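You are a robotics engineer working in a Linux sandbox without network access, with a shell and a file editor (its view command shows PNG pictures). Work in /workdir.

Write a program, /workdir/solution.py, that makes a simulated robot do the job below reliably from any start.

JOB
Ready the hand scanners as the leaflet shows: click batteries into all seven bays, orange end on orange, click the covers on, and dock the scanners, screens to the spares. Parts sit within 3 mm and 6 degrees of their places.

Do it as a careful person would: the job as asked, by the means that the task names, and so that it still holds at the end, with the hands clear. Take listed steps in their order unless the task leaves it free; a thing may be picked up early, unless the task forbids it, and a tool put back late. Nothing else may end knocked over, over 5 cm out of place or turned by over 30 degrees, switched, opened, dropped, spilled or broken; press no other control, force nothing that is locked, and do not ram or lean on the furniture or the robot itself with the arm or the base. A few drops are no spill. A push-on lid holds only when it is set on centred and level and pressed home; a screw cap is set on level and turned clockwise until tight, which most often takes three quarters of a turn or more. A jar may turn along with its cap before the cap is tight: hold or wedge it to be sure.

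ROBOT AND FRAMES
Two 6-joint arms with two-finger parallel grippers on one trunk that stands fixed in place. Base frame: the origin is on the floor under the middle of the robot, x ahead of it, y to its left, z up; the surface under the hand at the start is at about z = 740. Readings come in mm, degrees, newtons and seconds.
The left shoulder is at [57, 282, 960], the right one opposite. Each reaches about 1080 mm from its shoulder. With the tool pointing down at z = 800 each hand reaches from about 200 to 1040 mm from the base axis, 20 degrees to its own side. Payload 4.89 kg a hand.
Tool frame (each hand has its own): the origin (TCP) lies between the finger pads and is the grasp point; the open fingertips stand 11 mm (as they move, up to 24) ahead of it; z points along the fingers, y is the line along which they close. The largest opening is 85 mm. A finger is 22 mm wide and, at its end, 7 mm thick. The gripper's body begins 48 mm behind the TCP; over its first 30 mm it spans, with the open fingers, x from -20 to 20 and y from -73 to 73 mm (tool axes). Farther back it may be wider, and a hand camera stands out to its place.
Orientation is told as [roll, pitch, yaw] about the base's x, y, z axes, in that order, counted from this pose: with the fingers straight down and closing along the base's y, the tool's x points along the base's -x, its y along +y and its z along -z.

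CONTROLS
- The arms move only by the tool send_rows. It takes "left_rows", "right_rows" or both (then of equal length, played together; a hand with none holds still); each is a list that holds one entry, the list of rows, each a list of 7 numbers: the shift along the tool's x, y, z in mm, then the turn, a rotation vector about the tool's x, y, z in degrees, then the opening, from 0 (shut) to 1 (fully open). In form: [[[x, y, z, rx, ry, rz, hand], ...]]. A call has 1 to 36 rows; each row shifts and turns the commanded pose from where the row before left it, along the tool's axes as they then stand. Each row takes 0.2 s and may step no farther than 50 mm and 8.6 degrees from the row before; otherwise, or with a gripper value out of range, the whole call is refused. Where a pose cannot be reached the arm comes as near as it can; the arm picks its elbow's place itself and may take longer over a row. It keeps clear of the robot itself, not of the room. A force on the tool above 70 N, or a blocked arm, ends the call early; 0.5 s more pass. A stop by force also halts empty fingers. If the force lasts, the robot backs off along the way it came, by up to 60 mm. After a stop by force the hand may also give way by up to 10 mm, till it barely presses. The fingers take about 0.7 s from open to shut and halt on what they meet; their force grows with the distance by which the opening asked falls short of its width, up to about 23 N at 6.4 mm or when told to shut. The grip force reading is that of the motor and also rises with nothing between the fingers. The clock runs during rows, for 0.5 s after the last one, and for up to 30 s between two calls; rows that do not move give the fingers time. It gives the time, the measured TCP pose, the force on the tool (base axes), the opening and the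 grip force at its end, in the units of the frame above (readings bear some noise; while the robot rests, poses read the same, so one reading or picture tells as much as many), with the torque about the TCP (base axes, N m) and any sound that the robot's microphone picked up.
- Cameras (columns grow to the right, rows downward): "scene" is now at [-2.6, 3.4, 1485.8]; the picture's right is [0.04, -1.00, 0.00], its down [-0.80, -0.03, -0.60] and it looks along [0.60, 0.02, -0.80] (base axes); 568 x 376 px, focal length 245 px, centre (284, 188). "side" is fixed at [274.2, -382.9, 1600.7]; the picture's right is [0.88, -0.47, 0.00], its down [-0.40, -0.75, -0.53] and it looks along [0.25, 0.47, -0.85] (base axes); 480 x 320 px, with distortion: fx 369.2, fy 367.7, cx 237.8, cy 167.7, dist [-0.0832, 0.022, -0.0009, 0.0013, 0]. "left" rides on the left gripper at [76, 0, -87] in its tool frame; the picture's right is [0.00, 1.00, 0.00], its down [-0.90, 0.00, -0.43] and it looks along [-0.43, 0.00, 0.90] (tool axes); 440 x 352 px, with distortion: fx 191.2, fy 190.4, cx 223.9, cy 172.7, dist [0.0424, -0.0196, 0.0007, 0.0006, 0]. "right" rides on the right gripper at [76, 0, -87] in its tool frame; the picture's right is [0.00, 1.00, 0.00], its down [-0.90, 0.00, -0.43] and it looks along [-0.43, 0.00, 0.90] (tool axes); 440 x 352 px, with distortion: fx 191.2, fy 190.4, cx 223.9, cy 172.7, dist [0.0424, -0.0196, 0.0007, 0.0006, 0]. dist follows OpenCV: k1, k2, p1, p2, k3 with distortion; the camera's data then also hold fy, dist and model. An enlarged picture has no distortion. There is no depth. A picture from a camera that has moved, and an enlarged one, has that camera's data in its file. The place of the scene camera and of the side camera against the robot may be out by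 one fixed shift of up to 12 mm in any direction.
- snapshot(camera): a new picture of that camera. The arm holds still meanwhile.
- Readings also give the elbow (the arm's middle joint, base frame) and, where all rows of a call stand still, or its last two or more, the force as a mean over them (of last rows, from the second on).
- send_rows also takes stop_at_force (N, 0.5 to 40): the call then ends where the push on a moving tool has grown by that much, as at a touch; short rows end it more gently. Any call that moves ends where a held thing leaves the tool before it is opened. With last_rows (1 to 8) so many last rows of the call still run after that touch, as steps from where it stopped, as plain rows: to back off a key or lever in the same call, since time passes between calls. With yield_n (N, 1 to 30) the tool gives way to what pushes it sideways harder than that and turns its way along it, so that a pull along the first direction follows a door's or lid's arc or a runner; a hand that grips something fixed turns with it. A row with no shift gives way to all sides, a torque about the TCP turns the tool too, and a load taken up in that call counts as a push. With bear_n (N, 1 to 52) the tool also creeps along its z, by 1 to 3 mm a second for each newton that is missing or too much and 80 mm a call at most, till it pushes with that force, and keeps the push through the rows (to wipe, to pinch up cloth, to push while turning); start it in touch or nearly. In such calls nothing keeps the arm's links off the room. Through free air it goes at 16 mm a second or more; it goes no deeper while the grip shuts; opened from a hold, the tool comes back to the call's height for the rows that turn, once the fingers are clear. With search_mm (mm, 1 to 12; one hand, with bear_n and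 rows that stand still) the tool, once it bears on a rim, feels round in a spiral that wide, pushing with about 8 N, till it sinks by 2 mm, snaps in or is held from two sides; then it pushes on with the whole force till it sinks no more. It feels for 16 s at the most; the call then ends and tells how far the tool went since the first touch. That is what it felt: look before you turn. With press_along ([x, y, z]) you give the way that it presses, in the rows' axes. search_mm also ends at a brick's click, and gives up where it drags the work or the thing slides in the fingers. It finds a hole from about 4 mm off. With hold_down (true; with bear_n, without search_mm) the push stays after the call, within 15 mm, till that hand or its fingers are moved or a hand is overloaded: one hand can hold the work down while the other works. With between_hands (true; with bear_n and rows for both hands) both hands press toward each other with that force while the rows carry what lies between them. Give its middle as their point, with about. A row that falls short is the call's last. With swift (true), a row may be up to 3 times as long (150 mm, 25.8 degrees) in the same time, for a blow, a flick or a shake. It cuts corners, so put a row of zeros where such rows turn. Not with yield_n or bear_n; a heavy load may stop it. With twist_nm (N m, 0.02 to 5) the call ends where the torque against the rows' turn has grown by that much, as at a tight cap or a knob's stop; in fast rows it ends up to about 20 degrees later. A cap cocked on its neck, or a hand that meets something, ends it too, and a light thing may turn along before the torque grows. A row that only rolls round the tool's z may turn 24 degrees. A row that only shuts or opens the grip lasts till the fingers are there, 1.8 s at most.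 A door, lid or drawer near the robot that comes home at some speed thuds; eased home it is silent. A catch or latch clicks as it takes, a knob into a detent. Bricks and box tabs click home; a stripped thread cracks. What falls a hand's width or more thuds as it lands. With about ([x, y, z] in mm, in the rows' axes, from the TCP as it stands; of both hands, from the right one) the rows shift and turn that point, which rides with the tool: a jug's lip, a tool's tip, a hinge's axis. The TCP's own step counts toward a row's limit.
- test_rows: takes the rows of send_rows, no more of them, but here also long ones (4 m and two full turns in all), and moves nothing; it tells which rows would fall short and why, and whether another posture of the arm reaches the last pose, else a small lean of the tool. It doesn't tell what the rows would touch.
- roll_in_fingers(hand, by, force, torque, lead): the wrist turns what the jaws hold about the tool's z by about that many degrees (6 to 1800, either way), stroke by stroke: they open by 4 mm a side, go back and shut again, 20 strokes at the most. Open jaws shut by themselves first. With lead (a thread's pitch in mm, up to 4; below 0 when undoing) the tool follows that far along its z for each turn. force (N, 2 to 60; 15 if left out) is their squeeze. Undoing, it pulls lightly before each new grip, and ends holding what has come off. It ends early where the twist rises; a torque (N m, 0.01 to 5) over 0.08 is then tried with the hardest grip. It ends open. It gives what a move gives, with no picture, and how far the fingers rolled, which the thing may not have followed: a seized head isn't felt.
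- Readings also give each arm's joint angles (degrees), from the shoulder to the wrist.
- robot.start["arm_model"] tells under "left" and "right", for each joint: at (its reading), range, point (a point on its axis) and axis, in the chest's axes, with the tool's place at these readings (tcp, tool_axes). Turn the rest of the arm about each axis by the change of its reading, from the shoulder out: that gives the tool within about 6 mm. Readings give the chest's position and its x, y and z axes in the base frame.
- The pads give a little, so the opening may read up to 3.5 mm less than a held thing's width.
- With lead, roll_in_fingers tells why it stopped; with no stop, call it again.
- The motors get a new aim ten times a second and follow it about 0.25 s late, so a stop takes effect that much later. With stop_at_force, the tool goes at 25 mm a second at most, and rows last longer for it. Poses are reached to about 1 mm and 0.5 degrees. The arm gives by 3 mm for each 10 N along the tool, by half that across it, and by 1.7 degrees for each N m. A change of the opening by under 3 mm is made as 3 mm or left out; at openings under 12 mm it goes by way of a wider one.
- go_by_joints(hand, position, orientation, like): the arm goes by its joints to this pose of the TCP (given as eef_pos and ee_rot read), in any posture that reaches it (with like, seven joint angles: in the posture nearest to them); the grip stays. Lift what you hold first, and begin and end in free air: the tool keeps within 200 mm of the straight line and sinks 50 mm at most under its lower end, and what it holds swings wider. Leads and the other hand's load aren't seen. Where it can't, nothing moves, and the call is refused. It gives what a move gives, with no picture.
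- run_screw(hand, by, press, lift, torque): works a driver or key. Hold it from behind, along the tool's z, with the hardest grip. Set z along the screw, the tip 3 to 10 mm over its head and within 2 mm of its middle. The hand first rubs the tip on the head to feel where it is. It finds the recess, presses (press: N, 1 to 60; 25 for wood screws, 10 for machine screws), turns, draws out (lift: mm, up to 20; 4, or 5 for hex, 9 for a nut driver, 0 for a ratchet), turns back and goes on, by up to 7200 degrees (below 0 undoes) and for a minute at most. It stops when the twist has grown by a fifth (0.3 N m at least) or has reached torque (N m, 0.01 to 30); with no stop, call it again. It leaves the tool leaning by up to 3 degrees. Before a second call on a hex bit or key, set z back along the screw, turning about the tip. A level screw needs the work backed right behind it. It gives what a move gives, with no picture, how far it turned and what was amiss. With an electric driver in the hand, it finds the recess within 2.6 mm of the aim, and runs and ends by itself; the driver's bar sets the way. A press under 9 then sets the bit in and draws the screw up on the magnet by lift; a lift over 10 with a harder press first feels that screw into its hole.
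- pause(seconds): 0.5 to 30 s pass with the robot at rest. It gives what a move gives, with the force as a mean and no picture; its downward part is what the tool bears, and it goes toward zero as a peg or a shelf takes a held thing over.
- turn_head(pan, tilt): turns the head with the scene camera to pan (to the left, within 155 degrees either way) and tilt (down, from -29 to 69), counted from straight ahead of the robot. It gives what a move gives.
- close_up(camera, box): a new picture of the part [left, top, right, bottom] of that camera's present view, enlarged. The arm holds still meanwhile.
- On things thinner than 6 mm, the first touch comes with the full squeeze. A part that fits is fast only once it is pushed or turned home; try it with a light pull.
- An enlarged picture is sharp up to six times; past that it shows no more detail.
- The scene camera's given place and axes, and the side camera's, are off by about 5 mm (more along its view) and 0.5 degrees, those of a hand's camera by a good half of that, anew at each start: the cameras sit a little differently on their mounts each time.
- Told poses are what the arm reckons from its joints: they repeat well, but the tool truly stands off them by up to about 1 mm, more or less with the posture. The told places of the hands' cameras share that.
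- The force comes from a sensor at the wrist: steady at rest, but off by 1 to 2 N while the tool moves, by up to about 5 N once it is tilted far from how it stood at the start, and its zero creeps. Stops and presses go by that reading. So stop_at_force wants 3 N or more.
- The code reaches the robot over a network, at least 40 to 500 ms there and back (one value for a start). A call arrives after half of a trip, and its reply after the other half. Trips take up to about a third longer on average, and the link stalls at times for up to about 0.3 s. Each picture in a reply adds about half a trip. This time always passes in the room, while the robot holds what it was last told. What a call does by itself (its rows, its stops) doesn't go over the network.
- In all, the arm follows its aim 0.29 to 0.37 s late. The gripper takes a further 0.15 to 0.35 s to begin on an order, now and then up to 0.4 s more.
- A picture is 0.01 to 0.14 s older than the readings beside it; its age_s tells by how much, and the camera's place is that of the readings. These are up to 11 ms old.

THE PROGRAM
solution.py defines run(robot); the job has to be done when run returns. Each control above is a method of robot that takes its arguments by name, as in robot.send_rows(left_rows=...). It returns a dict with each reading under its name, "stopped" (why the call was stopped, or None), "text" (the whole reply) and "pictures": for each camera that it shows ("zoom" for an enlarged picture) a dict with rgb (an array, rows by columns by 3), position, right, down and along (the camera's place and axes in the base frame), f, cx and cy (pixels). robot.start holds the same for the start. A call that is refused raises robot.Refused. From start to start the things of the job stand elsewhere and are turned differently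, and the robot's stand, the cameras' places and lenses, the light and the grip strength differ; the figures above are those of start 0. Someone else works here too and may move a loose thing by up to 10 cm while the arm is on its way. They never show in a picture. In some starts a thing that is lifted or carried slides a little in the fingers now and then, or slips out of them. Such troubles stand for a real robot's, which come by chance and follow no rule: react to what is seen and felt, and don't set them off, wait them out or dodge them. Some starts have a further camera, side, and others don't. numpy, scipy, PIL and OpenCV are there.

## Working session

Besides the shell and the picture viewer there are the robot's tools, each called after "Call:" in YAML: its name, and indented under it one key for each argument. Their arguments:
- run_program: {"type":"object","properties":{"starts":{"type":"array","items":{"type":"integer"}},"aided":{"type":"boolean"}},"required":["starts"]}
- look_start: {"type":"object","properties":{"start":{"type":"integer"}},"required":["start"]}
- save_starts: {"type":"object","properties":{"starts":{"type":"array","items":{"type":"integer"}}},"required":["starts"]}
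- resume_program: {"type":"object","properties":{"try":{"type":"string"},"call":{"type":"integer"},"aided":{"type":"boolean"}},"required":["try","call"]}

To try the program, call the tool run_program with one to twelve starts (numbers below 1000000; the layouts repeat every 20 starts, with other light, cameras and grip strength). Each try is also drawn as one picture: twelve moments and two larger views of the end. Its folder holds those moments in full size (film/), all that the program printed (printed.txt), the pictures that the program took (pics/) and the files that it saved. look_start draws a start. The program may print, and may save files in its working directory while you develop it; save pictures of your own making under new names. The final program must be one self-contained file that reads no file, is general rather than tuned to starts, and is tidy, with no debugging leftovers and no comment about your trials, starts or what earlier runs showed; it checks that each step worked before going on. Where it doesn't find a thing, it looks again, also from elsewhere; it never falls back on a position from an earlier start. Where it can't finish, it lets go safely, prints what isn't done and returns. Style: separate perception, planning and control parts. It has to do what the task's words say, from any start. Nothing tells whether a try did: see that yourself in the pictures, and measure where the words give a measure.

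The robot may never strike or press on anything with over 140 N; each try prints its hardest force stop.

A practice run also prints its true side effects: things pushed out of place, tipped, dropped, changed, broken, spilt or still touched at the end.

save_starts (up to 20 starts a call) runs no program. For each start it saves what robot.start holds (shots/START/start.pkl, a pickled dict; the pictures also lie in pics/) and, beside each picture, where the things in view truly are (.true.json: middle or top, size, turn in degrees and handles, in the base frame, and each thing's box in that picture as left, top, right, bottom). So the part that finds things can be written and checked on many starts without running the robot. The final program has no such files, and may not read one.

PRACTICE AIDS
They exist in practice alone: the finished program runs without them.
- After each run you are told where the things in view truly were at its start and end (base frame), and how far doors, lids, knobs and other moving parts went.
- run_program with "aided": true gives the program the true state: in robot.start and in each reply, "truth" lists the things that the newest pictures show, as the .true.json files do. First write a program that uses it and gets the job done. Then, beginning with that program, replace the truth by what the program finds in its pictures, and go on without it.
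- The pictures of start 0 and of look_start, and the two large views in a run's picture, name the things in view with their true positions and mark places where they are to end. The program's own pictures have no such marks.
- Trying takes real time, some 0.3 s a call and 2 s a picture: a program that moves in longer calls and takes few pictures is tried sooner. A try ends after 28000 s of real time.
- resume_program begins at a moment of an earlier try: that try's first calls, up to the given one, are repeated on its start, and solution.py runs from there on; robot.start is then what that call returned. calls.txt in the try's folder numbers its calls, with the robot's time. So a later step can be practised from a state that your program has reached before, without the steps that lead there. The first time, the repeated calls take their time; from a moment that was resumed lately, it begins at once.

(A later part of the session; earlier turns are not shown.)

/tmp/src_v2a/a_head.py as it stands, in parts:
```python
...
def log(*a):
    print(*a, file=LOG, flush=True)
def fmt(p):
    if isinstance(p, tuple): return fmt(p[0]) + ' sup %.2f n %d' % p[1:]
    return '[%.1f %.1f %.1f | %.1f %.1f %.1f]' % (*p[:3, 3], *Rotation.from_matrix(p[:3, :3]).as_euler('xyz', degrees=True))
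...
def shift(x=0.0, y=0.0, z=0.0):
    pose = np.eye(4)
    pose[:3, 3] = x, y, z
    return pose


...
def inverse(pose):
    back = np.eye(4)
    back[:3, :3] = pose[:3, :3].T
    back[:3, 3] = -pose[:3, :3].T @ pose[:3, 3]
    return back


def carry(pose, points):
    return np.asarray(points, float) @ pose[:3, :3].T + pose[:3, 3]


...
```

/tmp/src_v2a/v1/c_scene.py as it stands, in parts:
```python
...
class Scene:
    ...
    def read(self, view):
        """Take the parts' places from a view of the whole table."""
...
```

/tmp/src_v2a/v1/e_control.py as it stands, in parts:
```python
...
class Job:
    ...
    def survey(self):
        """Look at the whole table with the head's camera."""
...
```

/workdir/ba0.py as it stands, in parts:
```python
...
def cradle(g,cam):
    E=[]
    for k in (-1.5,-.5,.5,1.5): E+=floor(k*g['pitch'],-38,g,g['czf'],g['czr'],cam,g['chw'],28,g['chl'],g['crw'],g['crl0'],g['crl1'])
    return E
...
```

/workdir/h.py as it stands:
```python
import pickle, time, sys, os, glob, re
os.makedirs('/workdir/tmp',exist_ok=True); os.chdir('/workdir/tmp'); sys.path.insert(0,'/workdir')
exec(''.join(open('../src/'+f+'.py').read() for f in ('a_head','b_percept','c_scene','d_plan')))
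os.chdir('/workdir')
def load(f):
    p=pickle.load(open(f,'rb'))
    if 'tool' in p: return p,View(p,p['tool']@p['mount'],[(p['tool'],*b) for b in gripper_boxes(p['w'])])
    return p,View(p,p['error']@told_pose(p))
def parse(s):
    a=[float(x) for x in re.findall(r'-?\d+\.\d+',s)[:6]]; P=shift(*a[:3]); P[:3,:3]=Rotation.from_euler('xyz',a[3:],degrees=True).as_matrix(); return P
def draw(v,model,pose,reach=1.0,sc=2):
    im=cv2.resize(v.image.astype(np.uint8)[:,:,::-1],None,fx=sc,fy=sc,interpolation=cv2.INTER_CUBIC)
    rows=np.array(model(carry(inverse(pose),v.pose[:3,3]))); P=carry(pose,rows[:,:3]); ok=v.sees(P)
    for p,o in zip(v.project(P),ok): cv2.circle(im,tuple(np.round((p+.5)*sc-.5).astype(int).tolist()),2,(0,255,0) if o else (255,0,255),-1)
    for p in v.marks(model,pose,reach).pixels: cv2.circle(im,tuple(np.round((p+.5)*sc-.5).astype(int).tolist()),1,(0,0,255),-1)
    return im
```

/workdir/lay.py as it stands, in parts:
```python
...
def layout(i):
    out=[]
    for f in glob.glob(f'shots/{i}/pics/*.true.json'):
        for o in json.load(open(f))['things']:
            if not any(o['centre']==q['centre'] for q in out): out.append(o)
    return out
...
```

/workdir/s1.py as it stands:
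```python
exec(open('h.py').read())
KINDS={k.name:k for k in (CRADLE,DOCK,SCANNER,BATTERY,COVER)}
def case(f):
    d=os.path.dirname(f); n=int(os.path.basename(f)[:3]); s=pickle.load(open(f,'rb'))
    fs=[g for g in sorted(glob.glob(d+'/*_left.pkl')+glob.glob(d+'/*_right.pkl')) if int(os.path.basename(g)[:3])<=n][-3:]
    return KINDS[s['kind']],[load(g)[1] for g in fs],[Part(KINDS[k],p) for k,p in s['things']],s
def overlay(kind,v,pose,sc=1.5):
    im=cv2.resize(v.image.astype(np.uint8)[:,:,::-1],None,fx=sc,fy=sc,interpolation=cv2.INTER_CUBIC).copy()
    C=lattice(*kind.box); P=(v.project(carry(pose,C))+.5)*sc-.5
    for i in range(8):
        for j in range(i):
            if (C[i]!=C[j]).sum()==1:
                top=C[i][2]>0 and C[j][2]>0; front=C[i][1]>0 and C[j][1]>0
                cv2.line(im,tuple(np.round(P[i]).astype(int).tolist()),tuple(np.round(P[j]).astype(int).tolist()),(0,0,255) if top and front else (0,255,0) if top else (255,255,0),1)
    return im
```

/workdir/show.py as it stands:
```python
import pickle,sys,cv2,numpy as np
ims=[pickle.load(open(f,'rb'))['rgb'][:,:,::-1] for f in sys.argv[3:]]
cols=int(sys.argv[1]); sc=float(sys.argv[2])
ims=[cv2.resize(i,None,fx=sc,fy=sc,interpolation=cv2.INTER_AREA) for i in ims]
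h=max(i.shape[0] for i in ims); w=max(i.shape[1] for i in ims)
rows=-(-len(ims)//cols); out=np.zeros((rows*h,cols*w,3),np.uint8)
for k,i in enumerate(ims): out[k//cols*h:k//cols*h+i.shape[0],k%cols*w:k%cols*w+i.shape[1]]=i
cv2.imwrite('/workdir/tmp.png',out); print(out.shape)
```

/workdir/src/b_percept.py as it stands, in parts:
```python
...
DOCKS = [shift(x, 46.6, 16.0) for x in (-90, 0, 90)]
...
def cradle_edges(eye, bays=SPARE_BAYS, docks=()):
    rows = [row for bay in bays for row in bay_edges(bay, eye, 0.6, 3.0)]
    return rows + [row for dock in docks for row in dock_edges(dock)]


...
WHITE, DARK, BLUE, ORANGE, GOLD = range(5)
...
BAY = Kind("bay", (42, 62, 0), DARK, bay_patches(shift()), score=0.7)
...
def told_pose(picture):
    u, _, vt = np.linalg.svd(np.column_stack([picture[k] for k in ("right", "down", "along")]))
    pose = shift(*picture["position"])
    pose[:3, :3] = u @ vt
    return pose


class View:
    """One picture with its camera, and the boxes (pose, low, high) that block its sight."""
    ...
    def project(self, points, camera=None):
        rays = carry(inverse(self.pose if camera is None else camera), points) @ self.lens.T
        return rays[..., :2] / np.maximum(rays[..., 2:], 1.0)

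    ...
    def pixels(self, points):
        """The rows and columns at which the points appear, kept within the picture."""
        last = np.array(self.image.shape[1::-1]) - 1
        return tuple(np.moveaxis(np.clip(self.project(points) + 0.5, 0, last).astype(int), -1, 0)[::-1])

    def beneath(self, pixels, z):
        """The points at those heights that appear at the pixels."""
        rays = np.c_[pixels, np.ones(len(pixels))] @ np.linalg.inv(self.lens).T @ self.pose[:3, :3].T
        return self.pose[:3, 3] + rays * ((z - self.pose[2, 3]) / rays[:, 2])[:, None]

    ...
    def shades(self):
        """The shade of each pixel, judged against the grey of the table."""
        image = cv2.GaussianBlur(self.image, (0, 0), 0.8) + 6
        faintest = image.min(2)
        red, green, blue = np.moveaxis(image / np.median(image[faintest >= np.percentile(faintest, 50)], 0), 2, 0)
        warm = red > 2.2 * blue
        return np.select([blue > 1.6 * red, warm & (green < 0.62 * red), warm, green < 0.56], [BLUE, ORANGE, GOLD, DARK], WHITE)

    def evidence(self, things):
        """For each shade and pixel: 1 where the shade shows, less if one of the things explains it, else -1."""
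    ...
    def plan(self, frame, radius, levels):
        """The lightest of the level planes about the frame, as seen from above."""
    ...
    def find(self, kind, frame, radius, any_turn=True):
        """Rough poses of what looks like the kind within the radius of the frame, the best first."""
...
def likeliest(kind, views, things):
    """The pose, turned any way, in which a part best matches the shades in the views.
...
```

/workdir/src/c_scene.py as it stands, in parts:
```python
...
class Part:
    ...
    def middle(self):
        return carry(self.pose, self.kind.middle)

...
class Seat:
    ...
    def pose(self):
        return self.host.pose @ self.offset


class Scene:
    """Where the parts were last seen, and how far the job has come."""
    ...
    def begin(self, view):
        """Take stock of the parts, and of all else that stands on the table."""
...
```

```bash
cd /workdir; for s in 27 29 30; do echo "== $s"; grep -n "DROP\|TROUBLE\|SEARCH\|recognised\|truth\|docked" runs/016_start$s/log.txt | cut -c1-170 | head -$([ $s = 30 ] && echo 40 || echo 22); done
```

```text
== 27
71:DROP battery 3 7
74:TROUBLE drop
91:SEARCH battery [706. -94. 752.]
98:   recognised battery [713.9 -88.4 756.9 | -0.8 1.5 -84.0] [714.  -88.6 763.4] 0.68 False
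99:   truth [-1.  -0.4  0.6] {'centre': [713.0, -89.0, 764.0], 'yaw': -84.0, 'tilt': 0, 'foot_top_z': [757.0, 770.0]}
150:DROP battery 0 14
153:TROUBLE drop
170:SEARCH battery [ 583. -206.  760.]
177:   recognised battery [582.0 -313.9 739.5 | 0.1 1.0 -173.8] [ 581.8 -313.9  746. ] 0.22 False
178:SEARCH battery [701. 455. 752.]
186:   recognised battery [691.7 426.6 765.0 | 60.9 6.3 89.9] [697.4 426.9 768.1] 0.36 False
187:SEARCH battery [697. 427. 768.]
194:   recognised battery [692.3 426.6 763.3 | 60.5 0.4 90.2] [697.9 426.6 766.5] 0.37 False
195:TROUBLE a battery is not to be found
212:SEARCH battery [ 583. -206.  760.]
219:   recognised battery [581.9 -313.7 739.6 | -0.3 0.5 -173.6] [ 581.8 -313.7  746.1] 0.2 False
220:SEARCH battery [701. 455. 752.]
228:   recognised battery [691.8 430.6 764.8 | 61.0 4.1 89.7] [697.4 430.8 767.9] 0.36 False
229:TROUBLE a battery is not to be found
246:SEARCH battery [ 583. -206.  760.]
253:   recognised battery [581.3 -314.0 739.9 | 0.7 -1.9 -174.1] [ 581.5 -313.9  746.4] 0.2 False
254:SEARCH battery [701. 455. 752.]
== 29
73:DROP battery 0 7
76:TROUBLE drop
93:SEARCH battery [ 714. -162.  752.]
100:   recognised battery [687.7 -154.9 758.3 | -6.8 -0.3 -92.0] [ 688.5 -154.9  764.7] 0.86 False
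101:   truth [-0.5 -0.1  1.3] {'centre': [688.0, -155.0, 766.0], 'yaw': -92.0, 'tilt': 7, 'foot_top_z': [756.0, 776.0]}
175:DROP battery 1 20
178:TROUBLE drop
195:SEARCH battery [ 661. -218.  760.]
202:   recognised battery [730.5 -287.6 739.6 | 0.0 1.3 37.5] [ 730.6 -287.5  746.1] 0.52 False
203:   truth [ 0.4 -0.5 -0.1] {'centre': [731.0, -288.0, 746.0], 'yaw': 37.0, 'tilt': 0, 'foot_top_z': [740.0, 753.0]}
214:TROUBLE the scanner is not where it was seen
233:SEARCH scanner [487. 262. 752.]
240:   recognised scanner [503.0 250.9 739.1 | 0.1 0.1 57.1] [503.  250.9 750.1] 0.51 False
241:   truth [-0.   0.1  0.9] {'centre': [503.0, 251.0, 751.0], 'yaw': 57.0, 'tilt': 0, 'foot_top_z': [740.0, 762.0]}
242:SEARCH battery [498. 254. 752.]
249:   recognised battery [493.7 263.0 761.1 | -2.5 2.6 44.7] [493.7 263.4 767.6] 0.7 False
250:   truth [ 0.3 -0.4  0.4] {'centre': [494.0, 263.0, 768.0], 'yaw': 45.0, 'tilt': 0, 'foot_top_z': [762.0, 775.0]}
329:DROP battery 0 14
332:TROUBLE drop
349:SEARCH battery [ 526. -166.  760.]
356:   recognised battery [461.7 -252.1 740.3 | -0.9 2.7 -83.1] [ 461.8 -252.4  746.8] 0.22 False
357:SEARCH battery [648. 407. 752.]
== 30
92:DROP battery 3 7
95:TROUBLE drop
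112:SEARCH battery [597.  65. 752.]
119:   recognised battery [602.3 62.9 756.3 | -0.8 -0.1 -89.8] [602.4  62.9 762.8] 0.69 False
120:   truth [-0.4  0.1  1.2] {'centre': [602.0, 63.0, 764.0], 'yaw': -90.0, 'tilt': 0, 'foot_top_z': [757.0, 770.0]}
208:DROP battery 1 6
211:TROUBLE drop
228:SEARCH battery [540. 194. 752.]
235:   recognised battery [529.9 184.8 760.5 | -1.8 -0.3 -90.1] [530.1 184.9 767. ] 0.78 False
236:   truth [-0.1  0.1  1. ] {'centre': [530.0, 185.0, 768.0], 'yaw': -90.0, 'tilt': 0, 'foot_top_z': [762.0, 775.0]}
249:DROP battery 2 7
252:TROUBLE drop
269:SEARCH battery [513. 183. 752.]
276:   recognised battery [518.9 177.9 759.5 | -3.8 -7.2 -85.4] [519.3 178.7 765.9] 0.67 False
277:   truth [-0.3 -0.7  1.1] {'centre': [519.0, 178.0, 767.0], 'yaw': -85.0, 'tilt': 5, 'foot_top_z': [758.0, 776.0]}
380:DROP cover 6 20
383:TROUBLE drop
391:SEARCH cover [494.  25. 752.]
398:   recognised cover [502.0 22.7 739.5 | 0.1 1.2 2.8] [502.1  22.7 745.5] 0.94 False
399:   truth [-0.1 -0.7  0.5] {'centre': [502.0, 22.0, 746.0], 'yaw': 1.0, 'tilt': 0, 'foot_top_z': [740.0, 752.0]}
480:   docked [675.1 -33.5 832.0 | 89.7 0.1 90.2] sup 0.98 n 84 [-0.8, 1.1, -0.4, -0.3, 0.1, -0.0]
490:DROP scanner 9 13
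493:TROUBLE drop
499:SEARCH scanner [ 466. -178.  752.]
506:   recognised scanner [470.8 -179.0 739.1 | -0.1 0.2 -157.6] [ 470.8 -179.1  750.1] 0.78 False
507:   truth [-0.8  1.1  0.9] {'centre': [470.0, -178.0, 751.0], 'yaw': -158.0, 'tilt': 0, 'foot_top_z': [740.0, 762.0]}
543:   docked [675.1 57.0 832.2 | 89.7 -0.0 90.2] sup 0.97 n 83 [-0.0, 1.3, -0.5, -0.3, 0.1, 0.0]
577:   docked [675.0 -123.1 832.0 | 89.7 0.0 89.9] sup 0.97 n 83 [0.6, 0.8, -0.4, -0.3, 0.0, -0.0]
```

```bash
cd /workdir; cat > t6.py <<'E'
exec(open('s1.py').read())
d=sys.argv[1]; n=sys.argv[2]
first=sorted(glob.glob(d+'/*survey.pkl'))[0]
p,v0=load(first); sc=Scene(); sc.begin(v0)
sv=[f for f in sorted(glob.glob(d+'/*survey.pkl')) if os.path.basename(f)[:3]<n][-1]
p,v=load(sv); kind,views,things,s=case(f'{d}/{n}_search.pkl')
shown=v.evidence(things)[np.setdiff1d(kind.shades,WHITE)].max(0)>0.9
im=v.image[...,::-1].astype(np.uint8).copy()
im[sc.surroundings]=im[sc.surroundings]//2+np.uint8((0,0,120)); im[shown]=(0,255,0)
cv2.imwrite('tmp.png',cv2.resize(im,None,fx=.75,fy=.75,interpolation=cv2.INTER_AREA)); print(im.shape)
E
python3 t6.py runs/016_start27 177;  grep -n "DROP\|TROUBLE\|SEARCH\|recognised\|truth\|docked" runs/016_start28/log.txt | cut -c1-170 | head -30
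```

```text
(752, 1704, 3)
153:DROP battery 11 16
156:TROUBLE drop
172:SEARCH battery [608. 101. 752.]
179:   recognised battery [602.2 101.1 771.5 | -177.4 3.6 86.3] [601.9 100.7 765. ] 0.91 False
180:   truth [0.1 0.3 1. ] {'centre': [602.0, 101.0, 766.0], 'yaw': 86.0, 'tilt': 180, 'foot_top_z': [760.0, 773.0]}
322:DROP cover 0 6
325:TROUBLE drop
331:SEARCH scanner [446. 125. 752.]
338:   recognised scanner [452.0 124.8 739.6 | -0.3 0.0 -96.8] [452.1 124.8 750.6] 0.54 False
339:   truth [-1.1 -0.8  0.4] {'centre': [451.0, 124.0, 751.0], 'yaw': -97.0, 'tilt': 0, 'foot_top_z': [740.0, 762.0]}
340:SEARCH cover [499. 122. 752.]
347:   recognised cover [486.2 118.4 764.2 | -9.9 -1.6 -97.4] [487.3 118.5 770.1] 0.69 False
348:   truth [-0.3 -0.5  2.9] {'centre': [487.0, 118.0, 773.0], 'yaw': -97.0, 'tilt': 8, 'foot_top_z': [762.0, 783.0]}
401:   docked [679.0 73.2 832.2 | 89.8 -0.2 84.3] sup 0.97 n 83 [-0.1, 1.3, 0.0, -0.2, 0.3, 0.1]
419:DROP scanner 15 22
422:TROUBLE drop
427:SEARCH scanner [696.  78. 752.]
434:   recognised scanner [862.3 211.8 775.8 | 173.2 -15.8 -69.1] [862.1 208.5 765.3] -0.01 False
435:SEARCH scanner [ 581. -132.  752.]
443:   recognised scanner [577.1 -139.5 773.5 | -179.9 0.7 3.9] [ 576.9 -139.5  762.5] 0.42 False
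444:   truth [-0.9  0.5  0.5] {'centre': [576.0, -139.0, 763.0], 'yaw': 4.0, 'tilt': 180, 'foot_top_z': [752.0, 774.0]}
445:SEARCH scanner [646. -13. 760.]
452:   recognised scanner [576.9 -142.1 769.9 | -175.1 -5.4 4.7] [ 577.9 -141.   758.9] 0.02 False
453:SEARCH scanner [876.  39. 752.]
461:   recognised scanner [818.9 229.9 784.0 | 120.2 -75.7 26.5] [827.9 223.8 782.6] -0.0 False
462:SEARCH scanner [856. 206. 752.]
469:   recognised scanner [605.6 59.8 795.2 | -158.7 -42.9 82.5] [602.6  67.2 787.7] -0.39 False
470:SEARCH scanner [931. 263. 752.]
477:   recognised scanner [814.9 161.1 779.9 | 172.7 36.3 -170.5] [821.  163.5 771.1] 0.09 False
478:TROUBLE a scanner is not to be found
```

View /workdir/tmp.png

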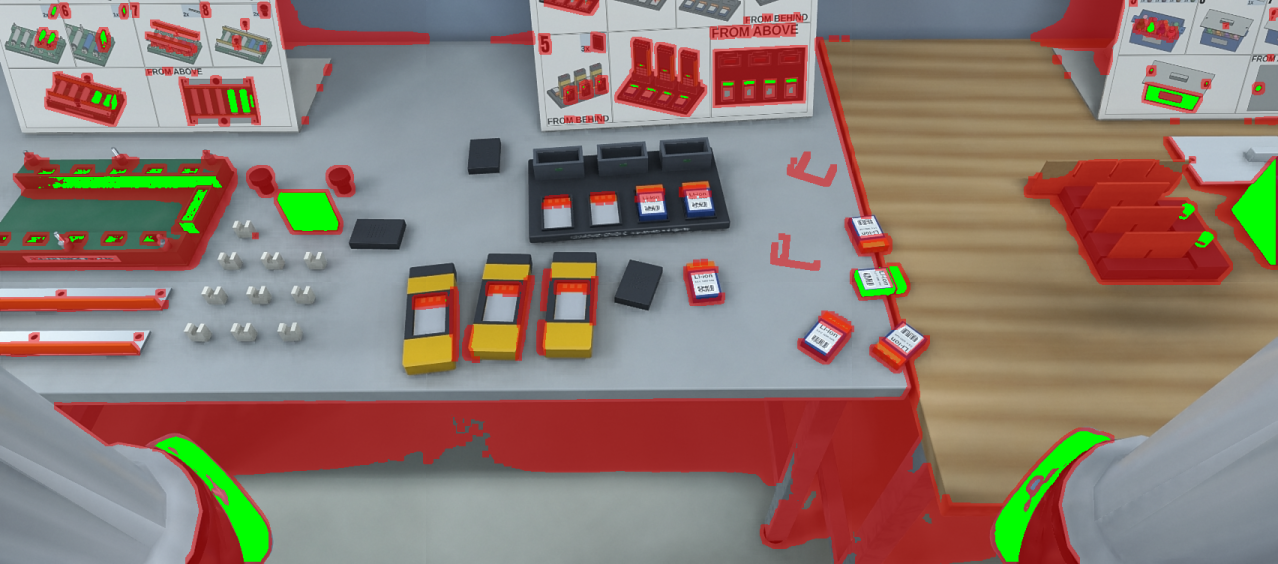

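```bash
cd /workdir; cat > t2b.py <<'E'
exec(open('s1.py').read())
rows=[]
for f in sys.argv[1:]:
    kind,views,things,s=case(f); share,pose=likeliest(kind,views,things)
    pal=np.uint8([(200,200,200),(30,30,30),(255,80,0),(0,100,255),(0,220,220)])
    rows.append(np.hstack([overlay(kind,v,pose,1) for v in views]))
    ims=[]
    for v in views:
        im=pal[v.shades()]; facing=kind.normals@(carry(inverse(pose),v.pose[:3,3])-kind.middle)>0
        r,c=v.pixels(carry(pose,kind.middle+kind.skin[facing])); im=im//2+60
        for a,b,sh in zip(r,c,kind.shades[facing]): cv2.circle(im,(int(b),int(a)),1,pal[sh].tolist(),-1)
        ims.append(im)
    rows.append(np.hstack(ims))
cv2.imwrite('tmp.png',np.vstack(rows))
E
python3 t2b.py runs/016_start28/443_search.pkl
```

```text
Traceback (most recent call last):
  File "/workdir/t2b.py", line 4, in <module>
    kind,views,things,s=case(f); share,pose=likeliest(kind,views,things)
                        ~~~~^^^
  File "<string>", line 4, in case
FileNotFoundError: [Errno 2] No such file or directory: 'runs/016_start28/443_search.pkl'
```

View /workdir/tmp.png

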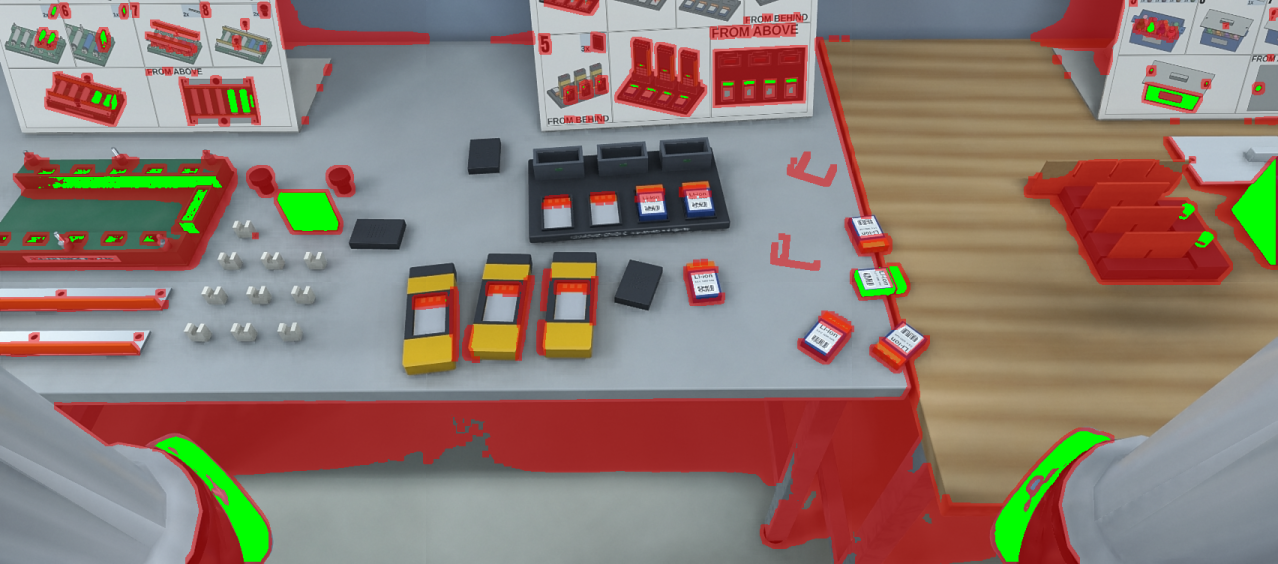

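```bash
cd /workdir; ls runs/016_start28/*search.pkl | head -6; python3 t2b.py $(ls runs/016_start28/*search.pkl | sed -n 5p)
```

```text
runs/016_start28/104_search.pkl
runs/016_start28/218_search.pkl
runs/016_start28/224_search.pkl
runs/016_start28/294_search.pkl
runs/016_start28/301_search.pkl
runs/016_start28/307_search.pkl
```

View /workdir/tmp.png

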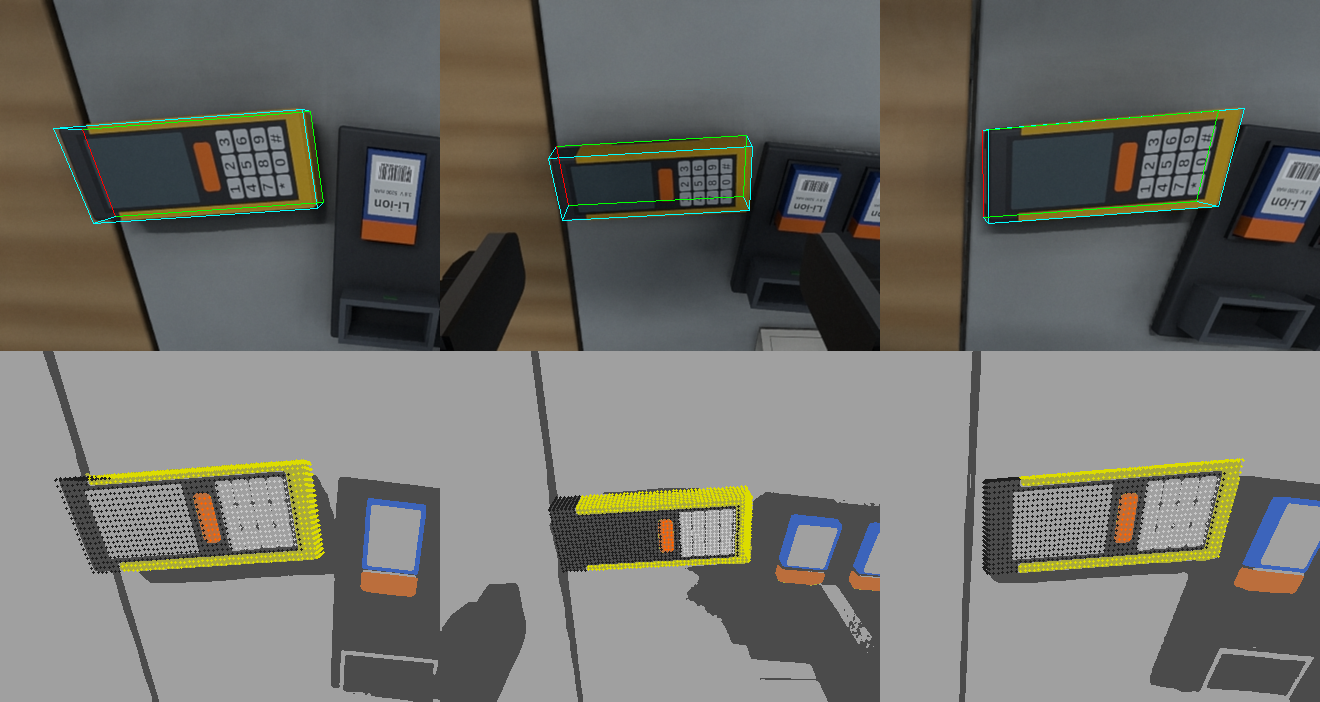

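```bash
cd /workdir; sed -n 204,232p runs/016_start29/log.txt | grep -v like | cut -c1-200; ls runs/016_start29/1[23]*.pkl
```

```text
PICK battery [730.5 -287.6 740.0 | 0.0 0.0 37.5] 51 [('right', '[0.0 0.0 28.5 | -180.0 0.0 90.0]')]
120 t254 r 13  [741.8, -302.5, 833.5] [0.0, -0.1, -52.4] F [-0.5, -0.9, -0.7] w 42.4 0.1 
121 t256 r 3  [730.1, -287.7, 812.0] [0.0, -0.1, -52.3] F [0.0, -0.3, -0.1] w 42.4 0.2 
122 t259 r 10 {'stop_at_force': 5} [730.1, -287.9, 769.0] [0.0, -0.1, -52.8] F [0.6, 0.6, -0.2] w 42.4 0.1 
123 t261 r 1  [730.1, -287.8, 769.1] [0.0, -0.1, -52.8] F [0.2, 0.1, 0.0] w 36.0 40.5 
124 t262 r 4  [730.3, -287.7, 789.1] [0.0, -0.1, -52.8] F [0.1, 0.3, -1.0] w 36.0 40.0 
PLACE [497.2 259.3 758.5 | 0.0 0.0 54.0]
125 t267 r 20  [533.8, 232.2, 813.9] [0.0, 0.3, -36.0] F [0.6, -0.1, -0.4] w 36.0 39.5 
   held [-0.1 -0.1 29.5 | 179.7 0.2 90.0] sup 1.00 n 50 moved [0.0, -0.2, 0.9, -0.2, -0.3, -0.0]
   host 0 [495.9 256.0 758.3 | 0.0 -0.0 56.6] sup 0.45 n 21 was [497.2 259.3 758.5 | 0.0 0.0 54.0]
TROUBLE the scanner is not where it was seen
127 t270 r 4  [494.1, 263.3, 790.9] [0.0, 0.1, -44.9] F [0.9, -0.3, 1.6] w 36.0 40.1 
128 t271 r 8 {'stop_at_force': 5} [494.0, 263.3, 790.9] [-0.1, 0.1, -44.9] F [1.3, 0.1, 0.1] w 36.0 39.9 
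129 t273 r 1  [494.1, 263.3, 790.9] [-0.1, 0.1, -44.9] F [1.2, -0.1, -0.2] w 44.0 0.0 
130 t274 r 5  [493.7, 263.2, 835.8] [-0.1, 0.1, -44.9] F [0.2, 0.1, -1.1] w 44.0 0.0 
131 t281 r 27  [400.4, -640.2, 1021.6] [0.0, 0.4, 0.2] F [0.2, 1.3, 0.1] w 44.0 0.0 
runs/016_start29/126_right.pkl
runs/016_start29/138_survey.pkl
```

```bash
cd /workdir; cat > t7.py <<'E'
exec(open('s1.py').read())
p,v=load('runs/016_start29/126_right.pkl'); bay=parse('[497.2 259.3 758.5 | 0.0 0.0 54.0]')
BAY.score=0.3
print([fmt(x) for x in v.find(BAY,bay,22,any_turn=False)]); print(open('tmp/log.txt').read()[-300:])
pl=v.plan(bay,60,[0]); a=cv2.resize(pl.astype(np.uint8)[...,::-1],None,fx=5,fy=5); b=cv2.resize(BAY.stamp.astype(np.uint8)[...,::-1],None,fx=5,fy=5)
im=np.zeros((352,440+320+120,3),np.uint8); im[:,:440]=v.image[...,::-1]; im[:305,440:745]=a; im[:155,760:865]=b
cv2.imwrite('tmp.png',im)
E
python3 t7.py; grep -h "like bay" runs/01[456]_*/log.txt | awk '{print $3}' | sort -n | awk '{a[NR]=$1} END{print a[1],a[2],a[3],a[int(NR/4)],a[int(NR/2)],a[NR],NR}'; grep -h "   host" runs/01[456]_*/log.txt | awk '{print $2,$(NF-10)}' | sort | head -30 | tr '\n' ';'
```

```text
['[506.0 249.2 758.5 | 0.0 0.0 54.0]']
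      like bay 0.59 [506.0 249.2 758.5 | 0.0 0.0 54.0]

0.71 0.72 0.77 0.9 0.91 0.94 77
0 0.45;0 0.85;0 0.88;0 0.88;0 0.88;0 0.91;0 0.91;0 0.92;0 0.93;0 0.93;0 0.94;0 0.95;0 0.95;0 0.95;0 0.95;0 0.95;0 0.95;0 0.97;0 0.99;0 1.00;1 0.84;1 0.85;1 0.85;1 0.85;1 0.87;1 0.88;1 0.89;1 0.89;1 0.89;1 0.89;Traceback (most recent call last):
  File "/workdir/t7.py", line 6, in <module>
    im=np.zeros((352,440+320+120,3),np.uint8); im[:,:440]=v.image[...,::-1]; im[:305,440:745]=a; im[:155,760:865]=b
                                               ~~^^^^^^^^
ValueError: could not broadcast input array from shape (351,440,3) into shape (352,440,3)
```

View /workdir/tmp.png

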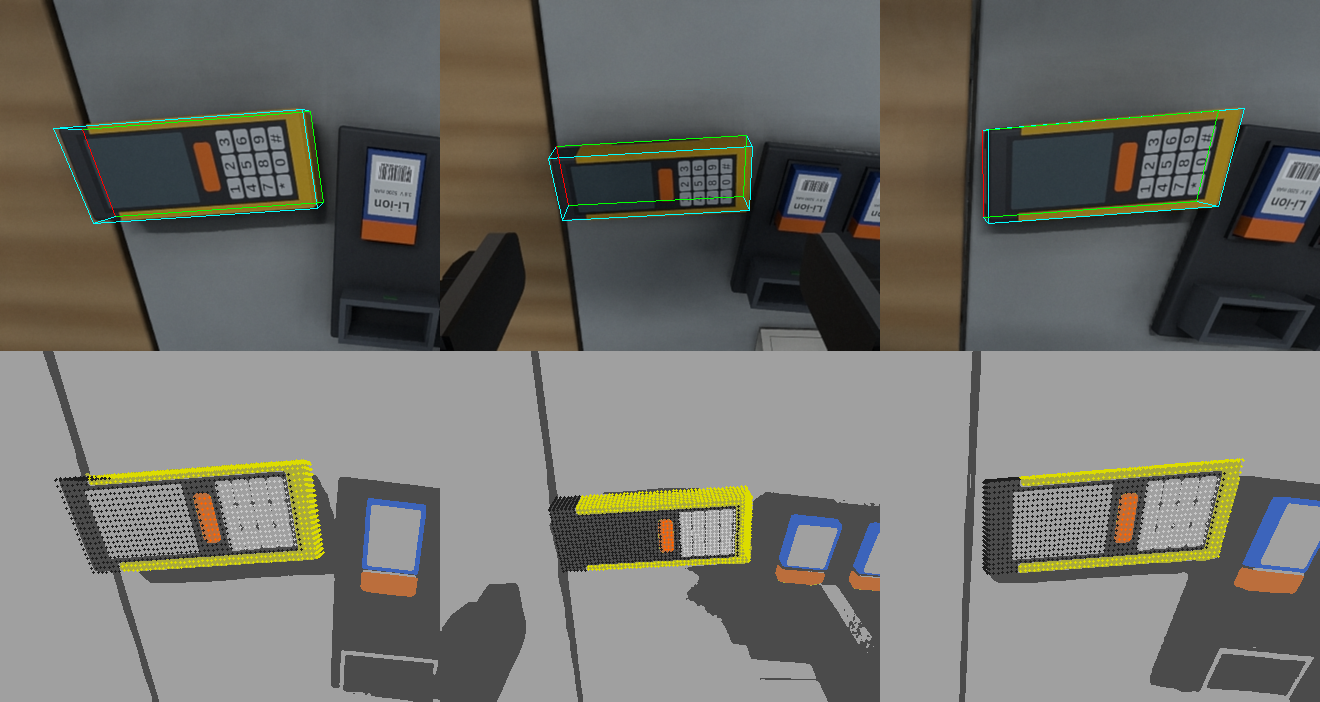

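```bash
cd /workdir; python3 show.py 2 1 runs/016_start29/126_right.pkl; grep -A4 "SURVEY" runs/016_start29/log.txt | cut -c1-100;  grep "calib" runs/016_start29/log.txt | cut -c1-120
```

```text
(351, 880, 3)
SURVEY [704.5 -58.4 740.0 | 0.0 -0.0 -88.5] 
   scanner[501.5 22.4 740.0 | 0.0 -0.0 -95.2] 
   scanner[496.1 114.5 740.0 | 0.0 0.0 -97.8] 
   scanner[510.4 262.1 740.0 | 0.0 0.0 54.0] 
   battery[562.7 -109.7 740.0 | 0.0 -0.0 -77.0] 
   calib [-0.87, -2.27, -3.43, 0.19, 0.2, -0.3, -1.4, -17.02, -0.13, -0.61, 0.05, -0.04, -0.02, 0.14, 0.02, -0.08, -0.16
   calib [1.94, -0.2, 6.17, 0.13, -0.17, -0.29, 0.05, -0.01, 0.09, -0.15, -0.04, 0.04, 0.11, -0.04, 0.02, -0.09, 0.05, -
```

View /workdir/tmp.png

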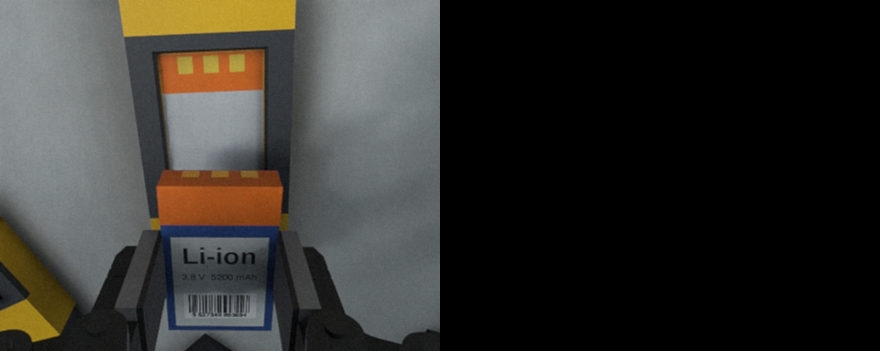

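```bash
cd /workdir; cat lay.py | head -20; cat > t8.py <<'E'
exec(open('s1.py').read())
from lay import layout
names={'cradle':'charging cradle','scanner':'hand scanner','battery':'scanner battery','cover':'battery cover'}
for i in range(0,20):
    pic=pickle.load(open(f'survey/{i}.pkl','rb')); v=View(pic,told_pose(pic)); sc=Scene(); sc.begin(v)
    T=layout(i); 
    def errs(pts): return np.array([min(np.hypot(*(p[:2]-np.array(t['centre'][:2]))) for t in T if t['name']==names[k.name]) for k,p in pts])
    c=[t for t in T if t['name']=='charging cradle'][0]['centre']
    d=np.r_[c[:2]-sc.cradle.pose[:2,3],0]
    e0=errs([(p.kind,p.middle+d) for p in sc.loose])
    fit=v.fit(lambda e:cradle_edges(e,docks=DOCKS),sc.cradle.pose,(10,10,15,0.01,0.01,1),(3,2,1.5,1))
    px=v.project(np.array([p.middle for p in sc.loose]))
    dd=np.r_[c[:2],740]-fit.pose[:3,3]; v.pose=shift(*dd)@v.pose
    e1=errs(list(zip([p.kind for p in sc.loose],v.beneath(px,np.array([p.middle[2] for p in sc.loose])))))
    print(i,np.round(dd,1),'sup %.2f'%fit.support,'shift: %.1f %.1f  fit: %.1f %.1f'%(e0.mean(),e0.max(),e1.mean(),e1.max()),flush=True)
E
python3 t8.py
```

```text
import json, numpy as np, glob
def layout(i):
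    out=[]
    for f in glob.glob(f'shots/{i}/pics/*.true.json'):
        for o in json.load(open(f))['things']:
            if not any(o['centre']==q['centre'] for q in out): out.append(o)
    return out
def corners(o):
    a=np.radians(o['yaw']); c,s=np.cos(a),np.sin(a); w,l=o['size'][0]/2,o['size'][1]/2
    return np.array([[-w,-l],[w,-l],[w,l],[-w,l]])@np.array([[c,s],[-s,c]])+o['centre'][:2]
def segd(p,a,b):
    t=np.clip((p-a)@(b-a)/((b-a)@(b-a)),0,1); return np.linalg.norm(a+t*(b-a)-p)
def gap(A,B):
    return min(min(segd(p,Q[k],Q[(k+1)%4]) for p in P for k in range(4)) for P,Q in ((A,B),(B,A)))
if __name__=='__main__':
  for i in range(20):
    L=layout(i)
    print(i, [(o['centre'][:2],o['yaw']) for o in L if 'cradle' in o['name']])
    for n in ('hand scanner','scanner battery','battery cover'):
        print('  ',n[-7:], ' '.join('(%d,%d|%d g%d L%d R%d)'%(*o['centre'][:2],o['yaw'],min(gap(corners(o),corners(q)) for q in L if q is not o),np.hypot(o['centre'][0]-60,o['centre'][1]-420),np.hypot(o['centre'][0]-60,o['centre'][1]+420)) for o in L if o['name']==n))
0 [ 9.2  1.2 -7. ] sup 0.92 shift: 3.1 5.7  fit: 1.8 4.4
1 [-3.4 -0.8 -2.3] sup 0.93 shift: 2.5 4.8  fit: 2.3 4.0
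2 [ -1.7   1.5 -18.3] sup 0.90 shift: 7.1 9.9  fit: 1.4 2.2
3 [ 10.2  11.5 -10. ] sup 0.90 shift: 3.4 5.3  fit: 1.1 2.5
4 [  3.4  -2.4 -10.1] sup 0.92 shift: 4.2 6.0  fit: 2.5 3.5
5 [-6.6 -8.4 -3.5] sup 0.93 shift: 1.9 3.2  fit: 1.4 2.7
6 [ 1.4 -0.2  0. ] sup 0.89 shift: 1.6 4.9  fit: 1.6 4.8
7 [ -5.5   6.1 -20.2] sup 0.91 shift: 8.1 11.8  fit: 1.8 3.0
8 [  2.7  -4.6 -10.7] sup 0.93 shift: 3.6 6.8  fit: 1.1 3.1
9 [ -0.5  -1.  -10. ] sup 0.93 shift: 3.5 7.0  fit: 1.3 2.6
10 [ 4.2 -9.6 -9.7] sup 0.93 shift: 3.8 5.0  fit: 2.2 3.7
11 [-8.6  0.6 -7.1] sup 0.89 shift: 3.1 4.2  fit: 1.6 2.6
12 [-2.5 -6.4 -9.5] sup 0.91 shift: 5.0 8.8  fit: 3.7 7.4
13 [ -2.9   1.4 -14.2] sup 0.91 shift: 6.0 8.0  fit: 1.3 2.3
14 [3.6 6.7 0.2] sup 0.91 shift: 2.1 3.1  fit: 2.1 3.0
15 [ -5.5  -6.2 -10.3] sup 0.92 shift: 4.3 6.6  fit: 0.8 1.8
16 [  0.1   4.3 -17. ] sup 0.92 shift: 6.9 10.6  fit: 1.5 3.5
17 [-1.5  1.8 -3. ] sup 0.93 shift: 3.2 4.9  fit: 3.0 4.6
18 [ 1.9 -1.  -9.6] sup 0.93 shift: 4.0 5.3  fit: 1.5 3.6
19 [ -1.1  12.8 -10.2] sup 0.92 shift: 5.4 8.2  fit: 3.6 5.8
```

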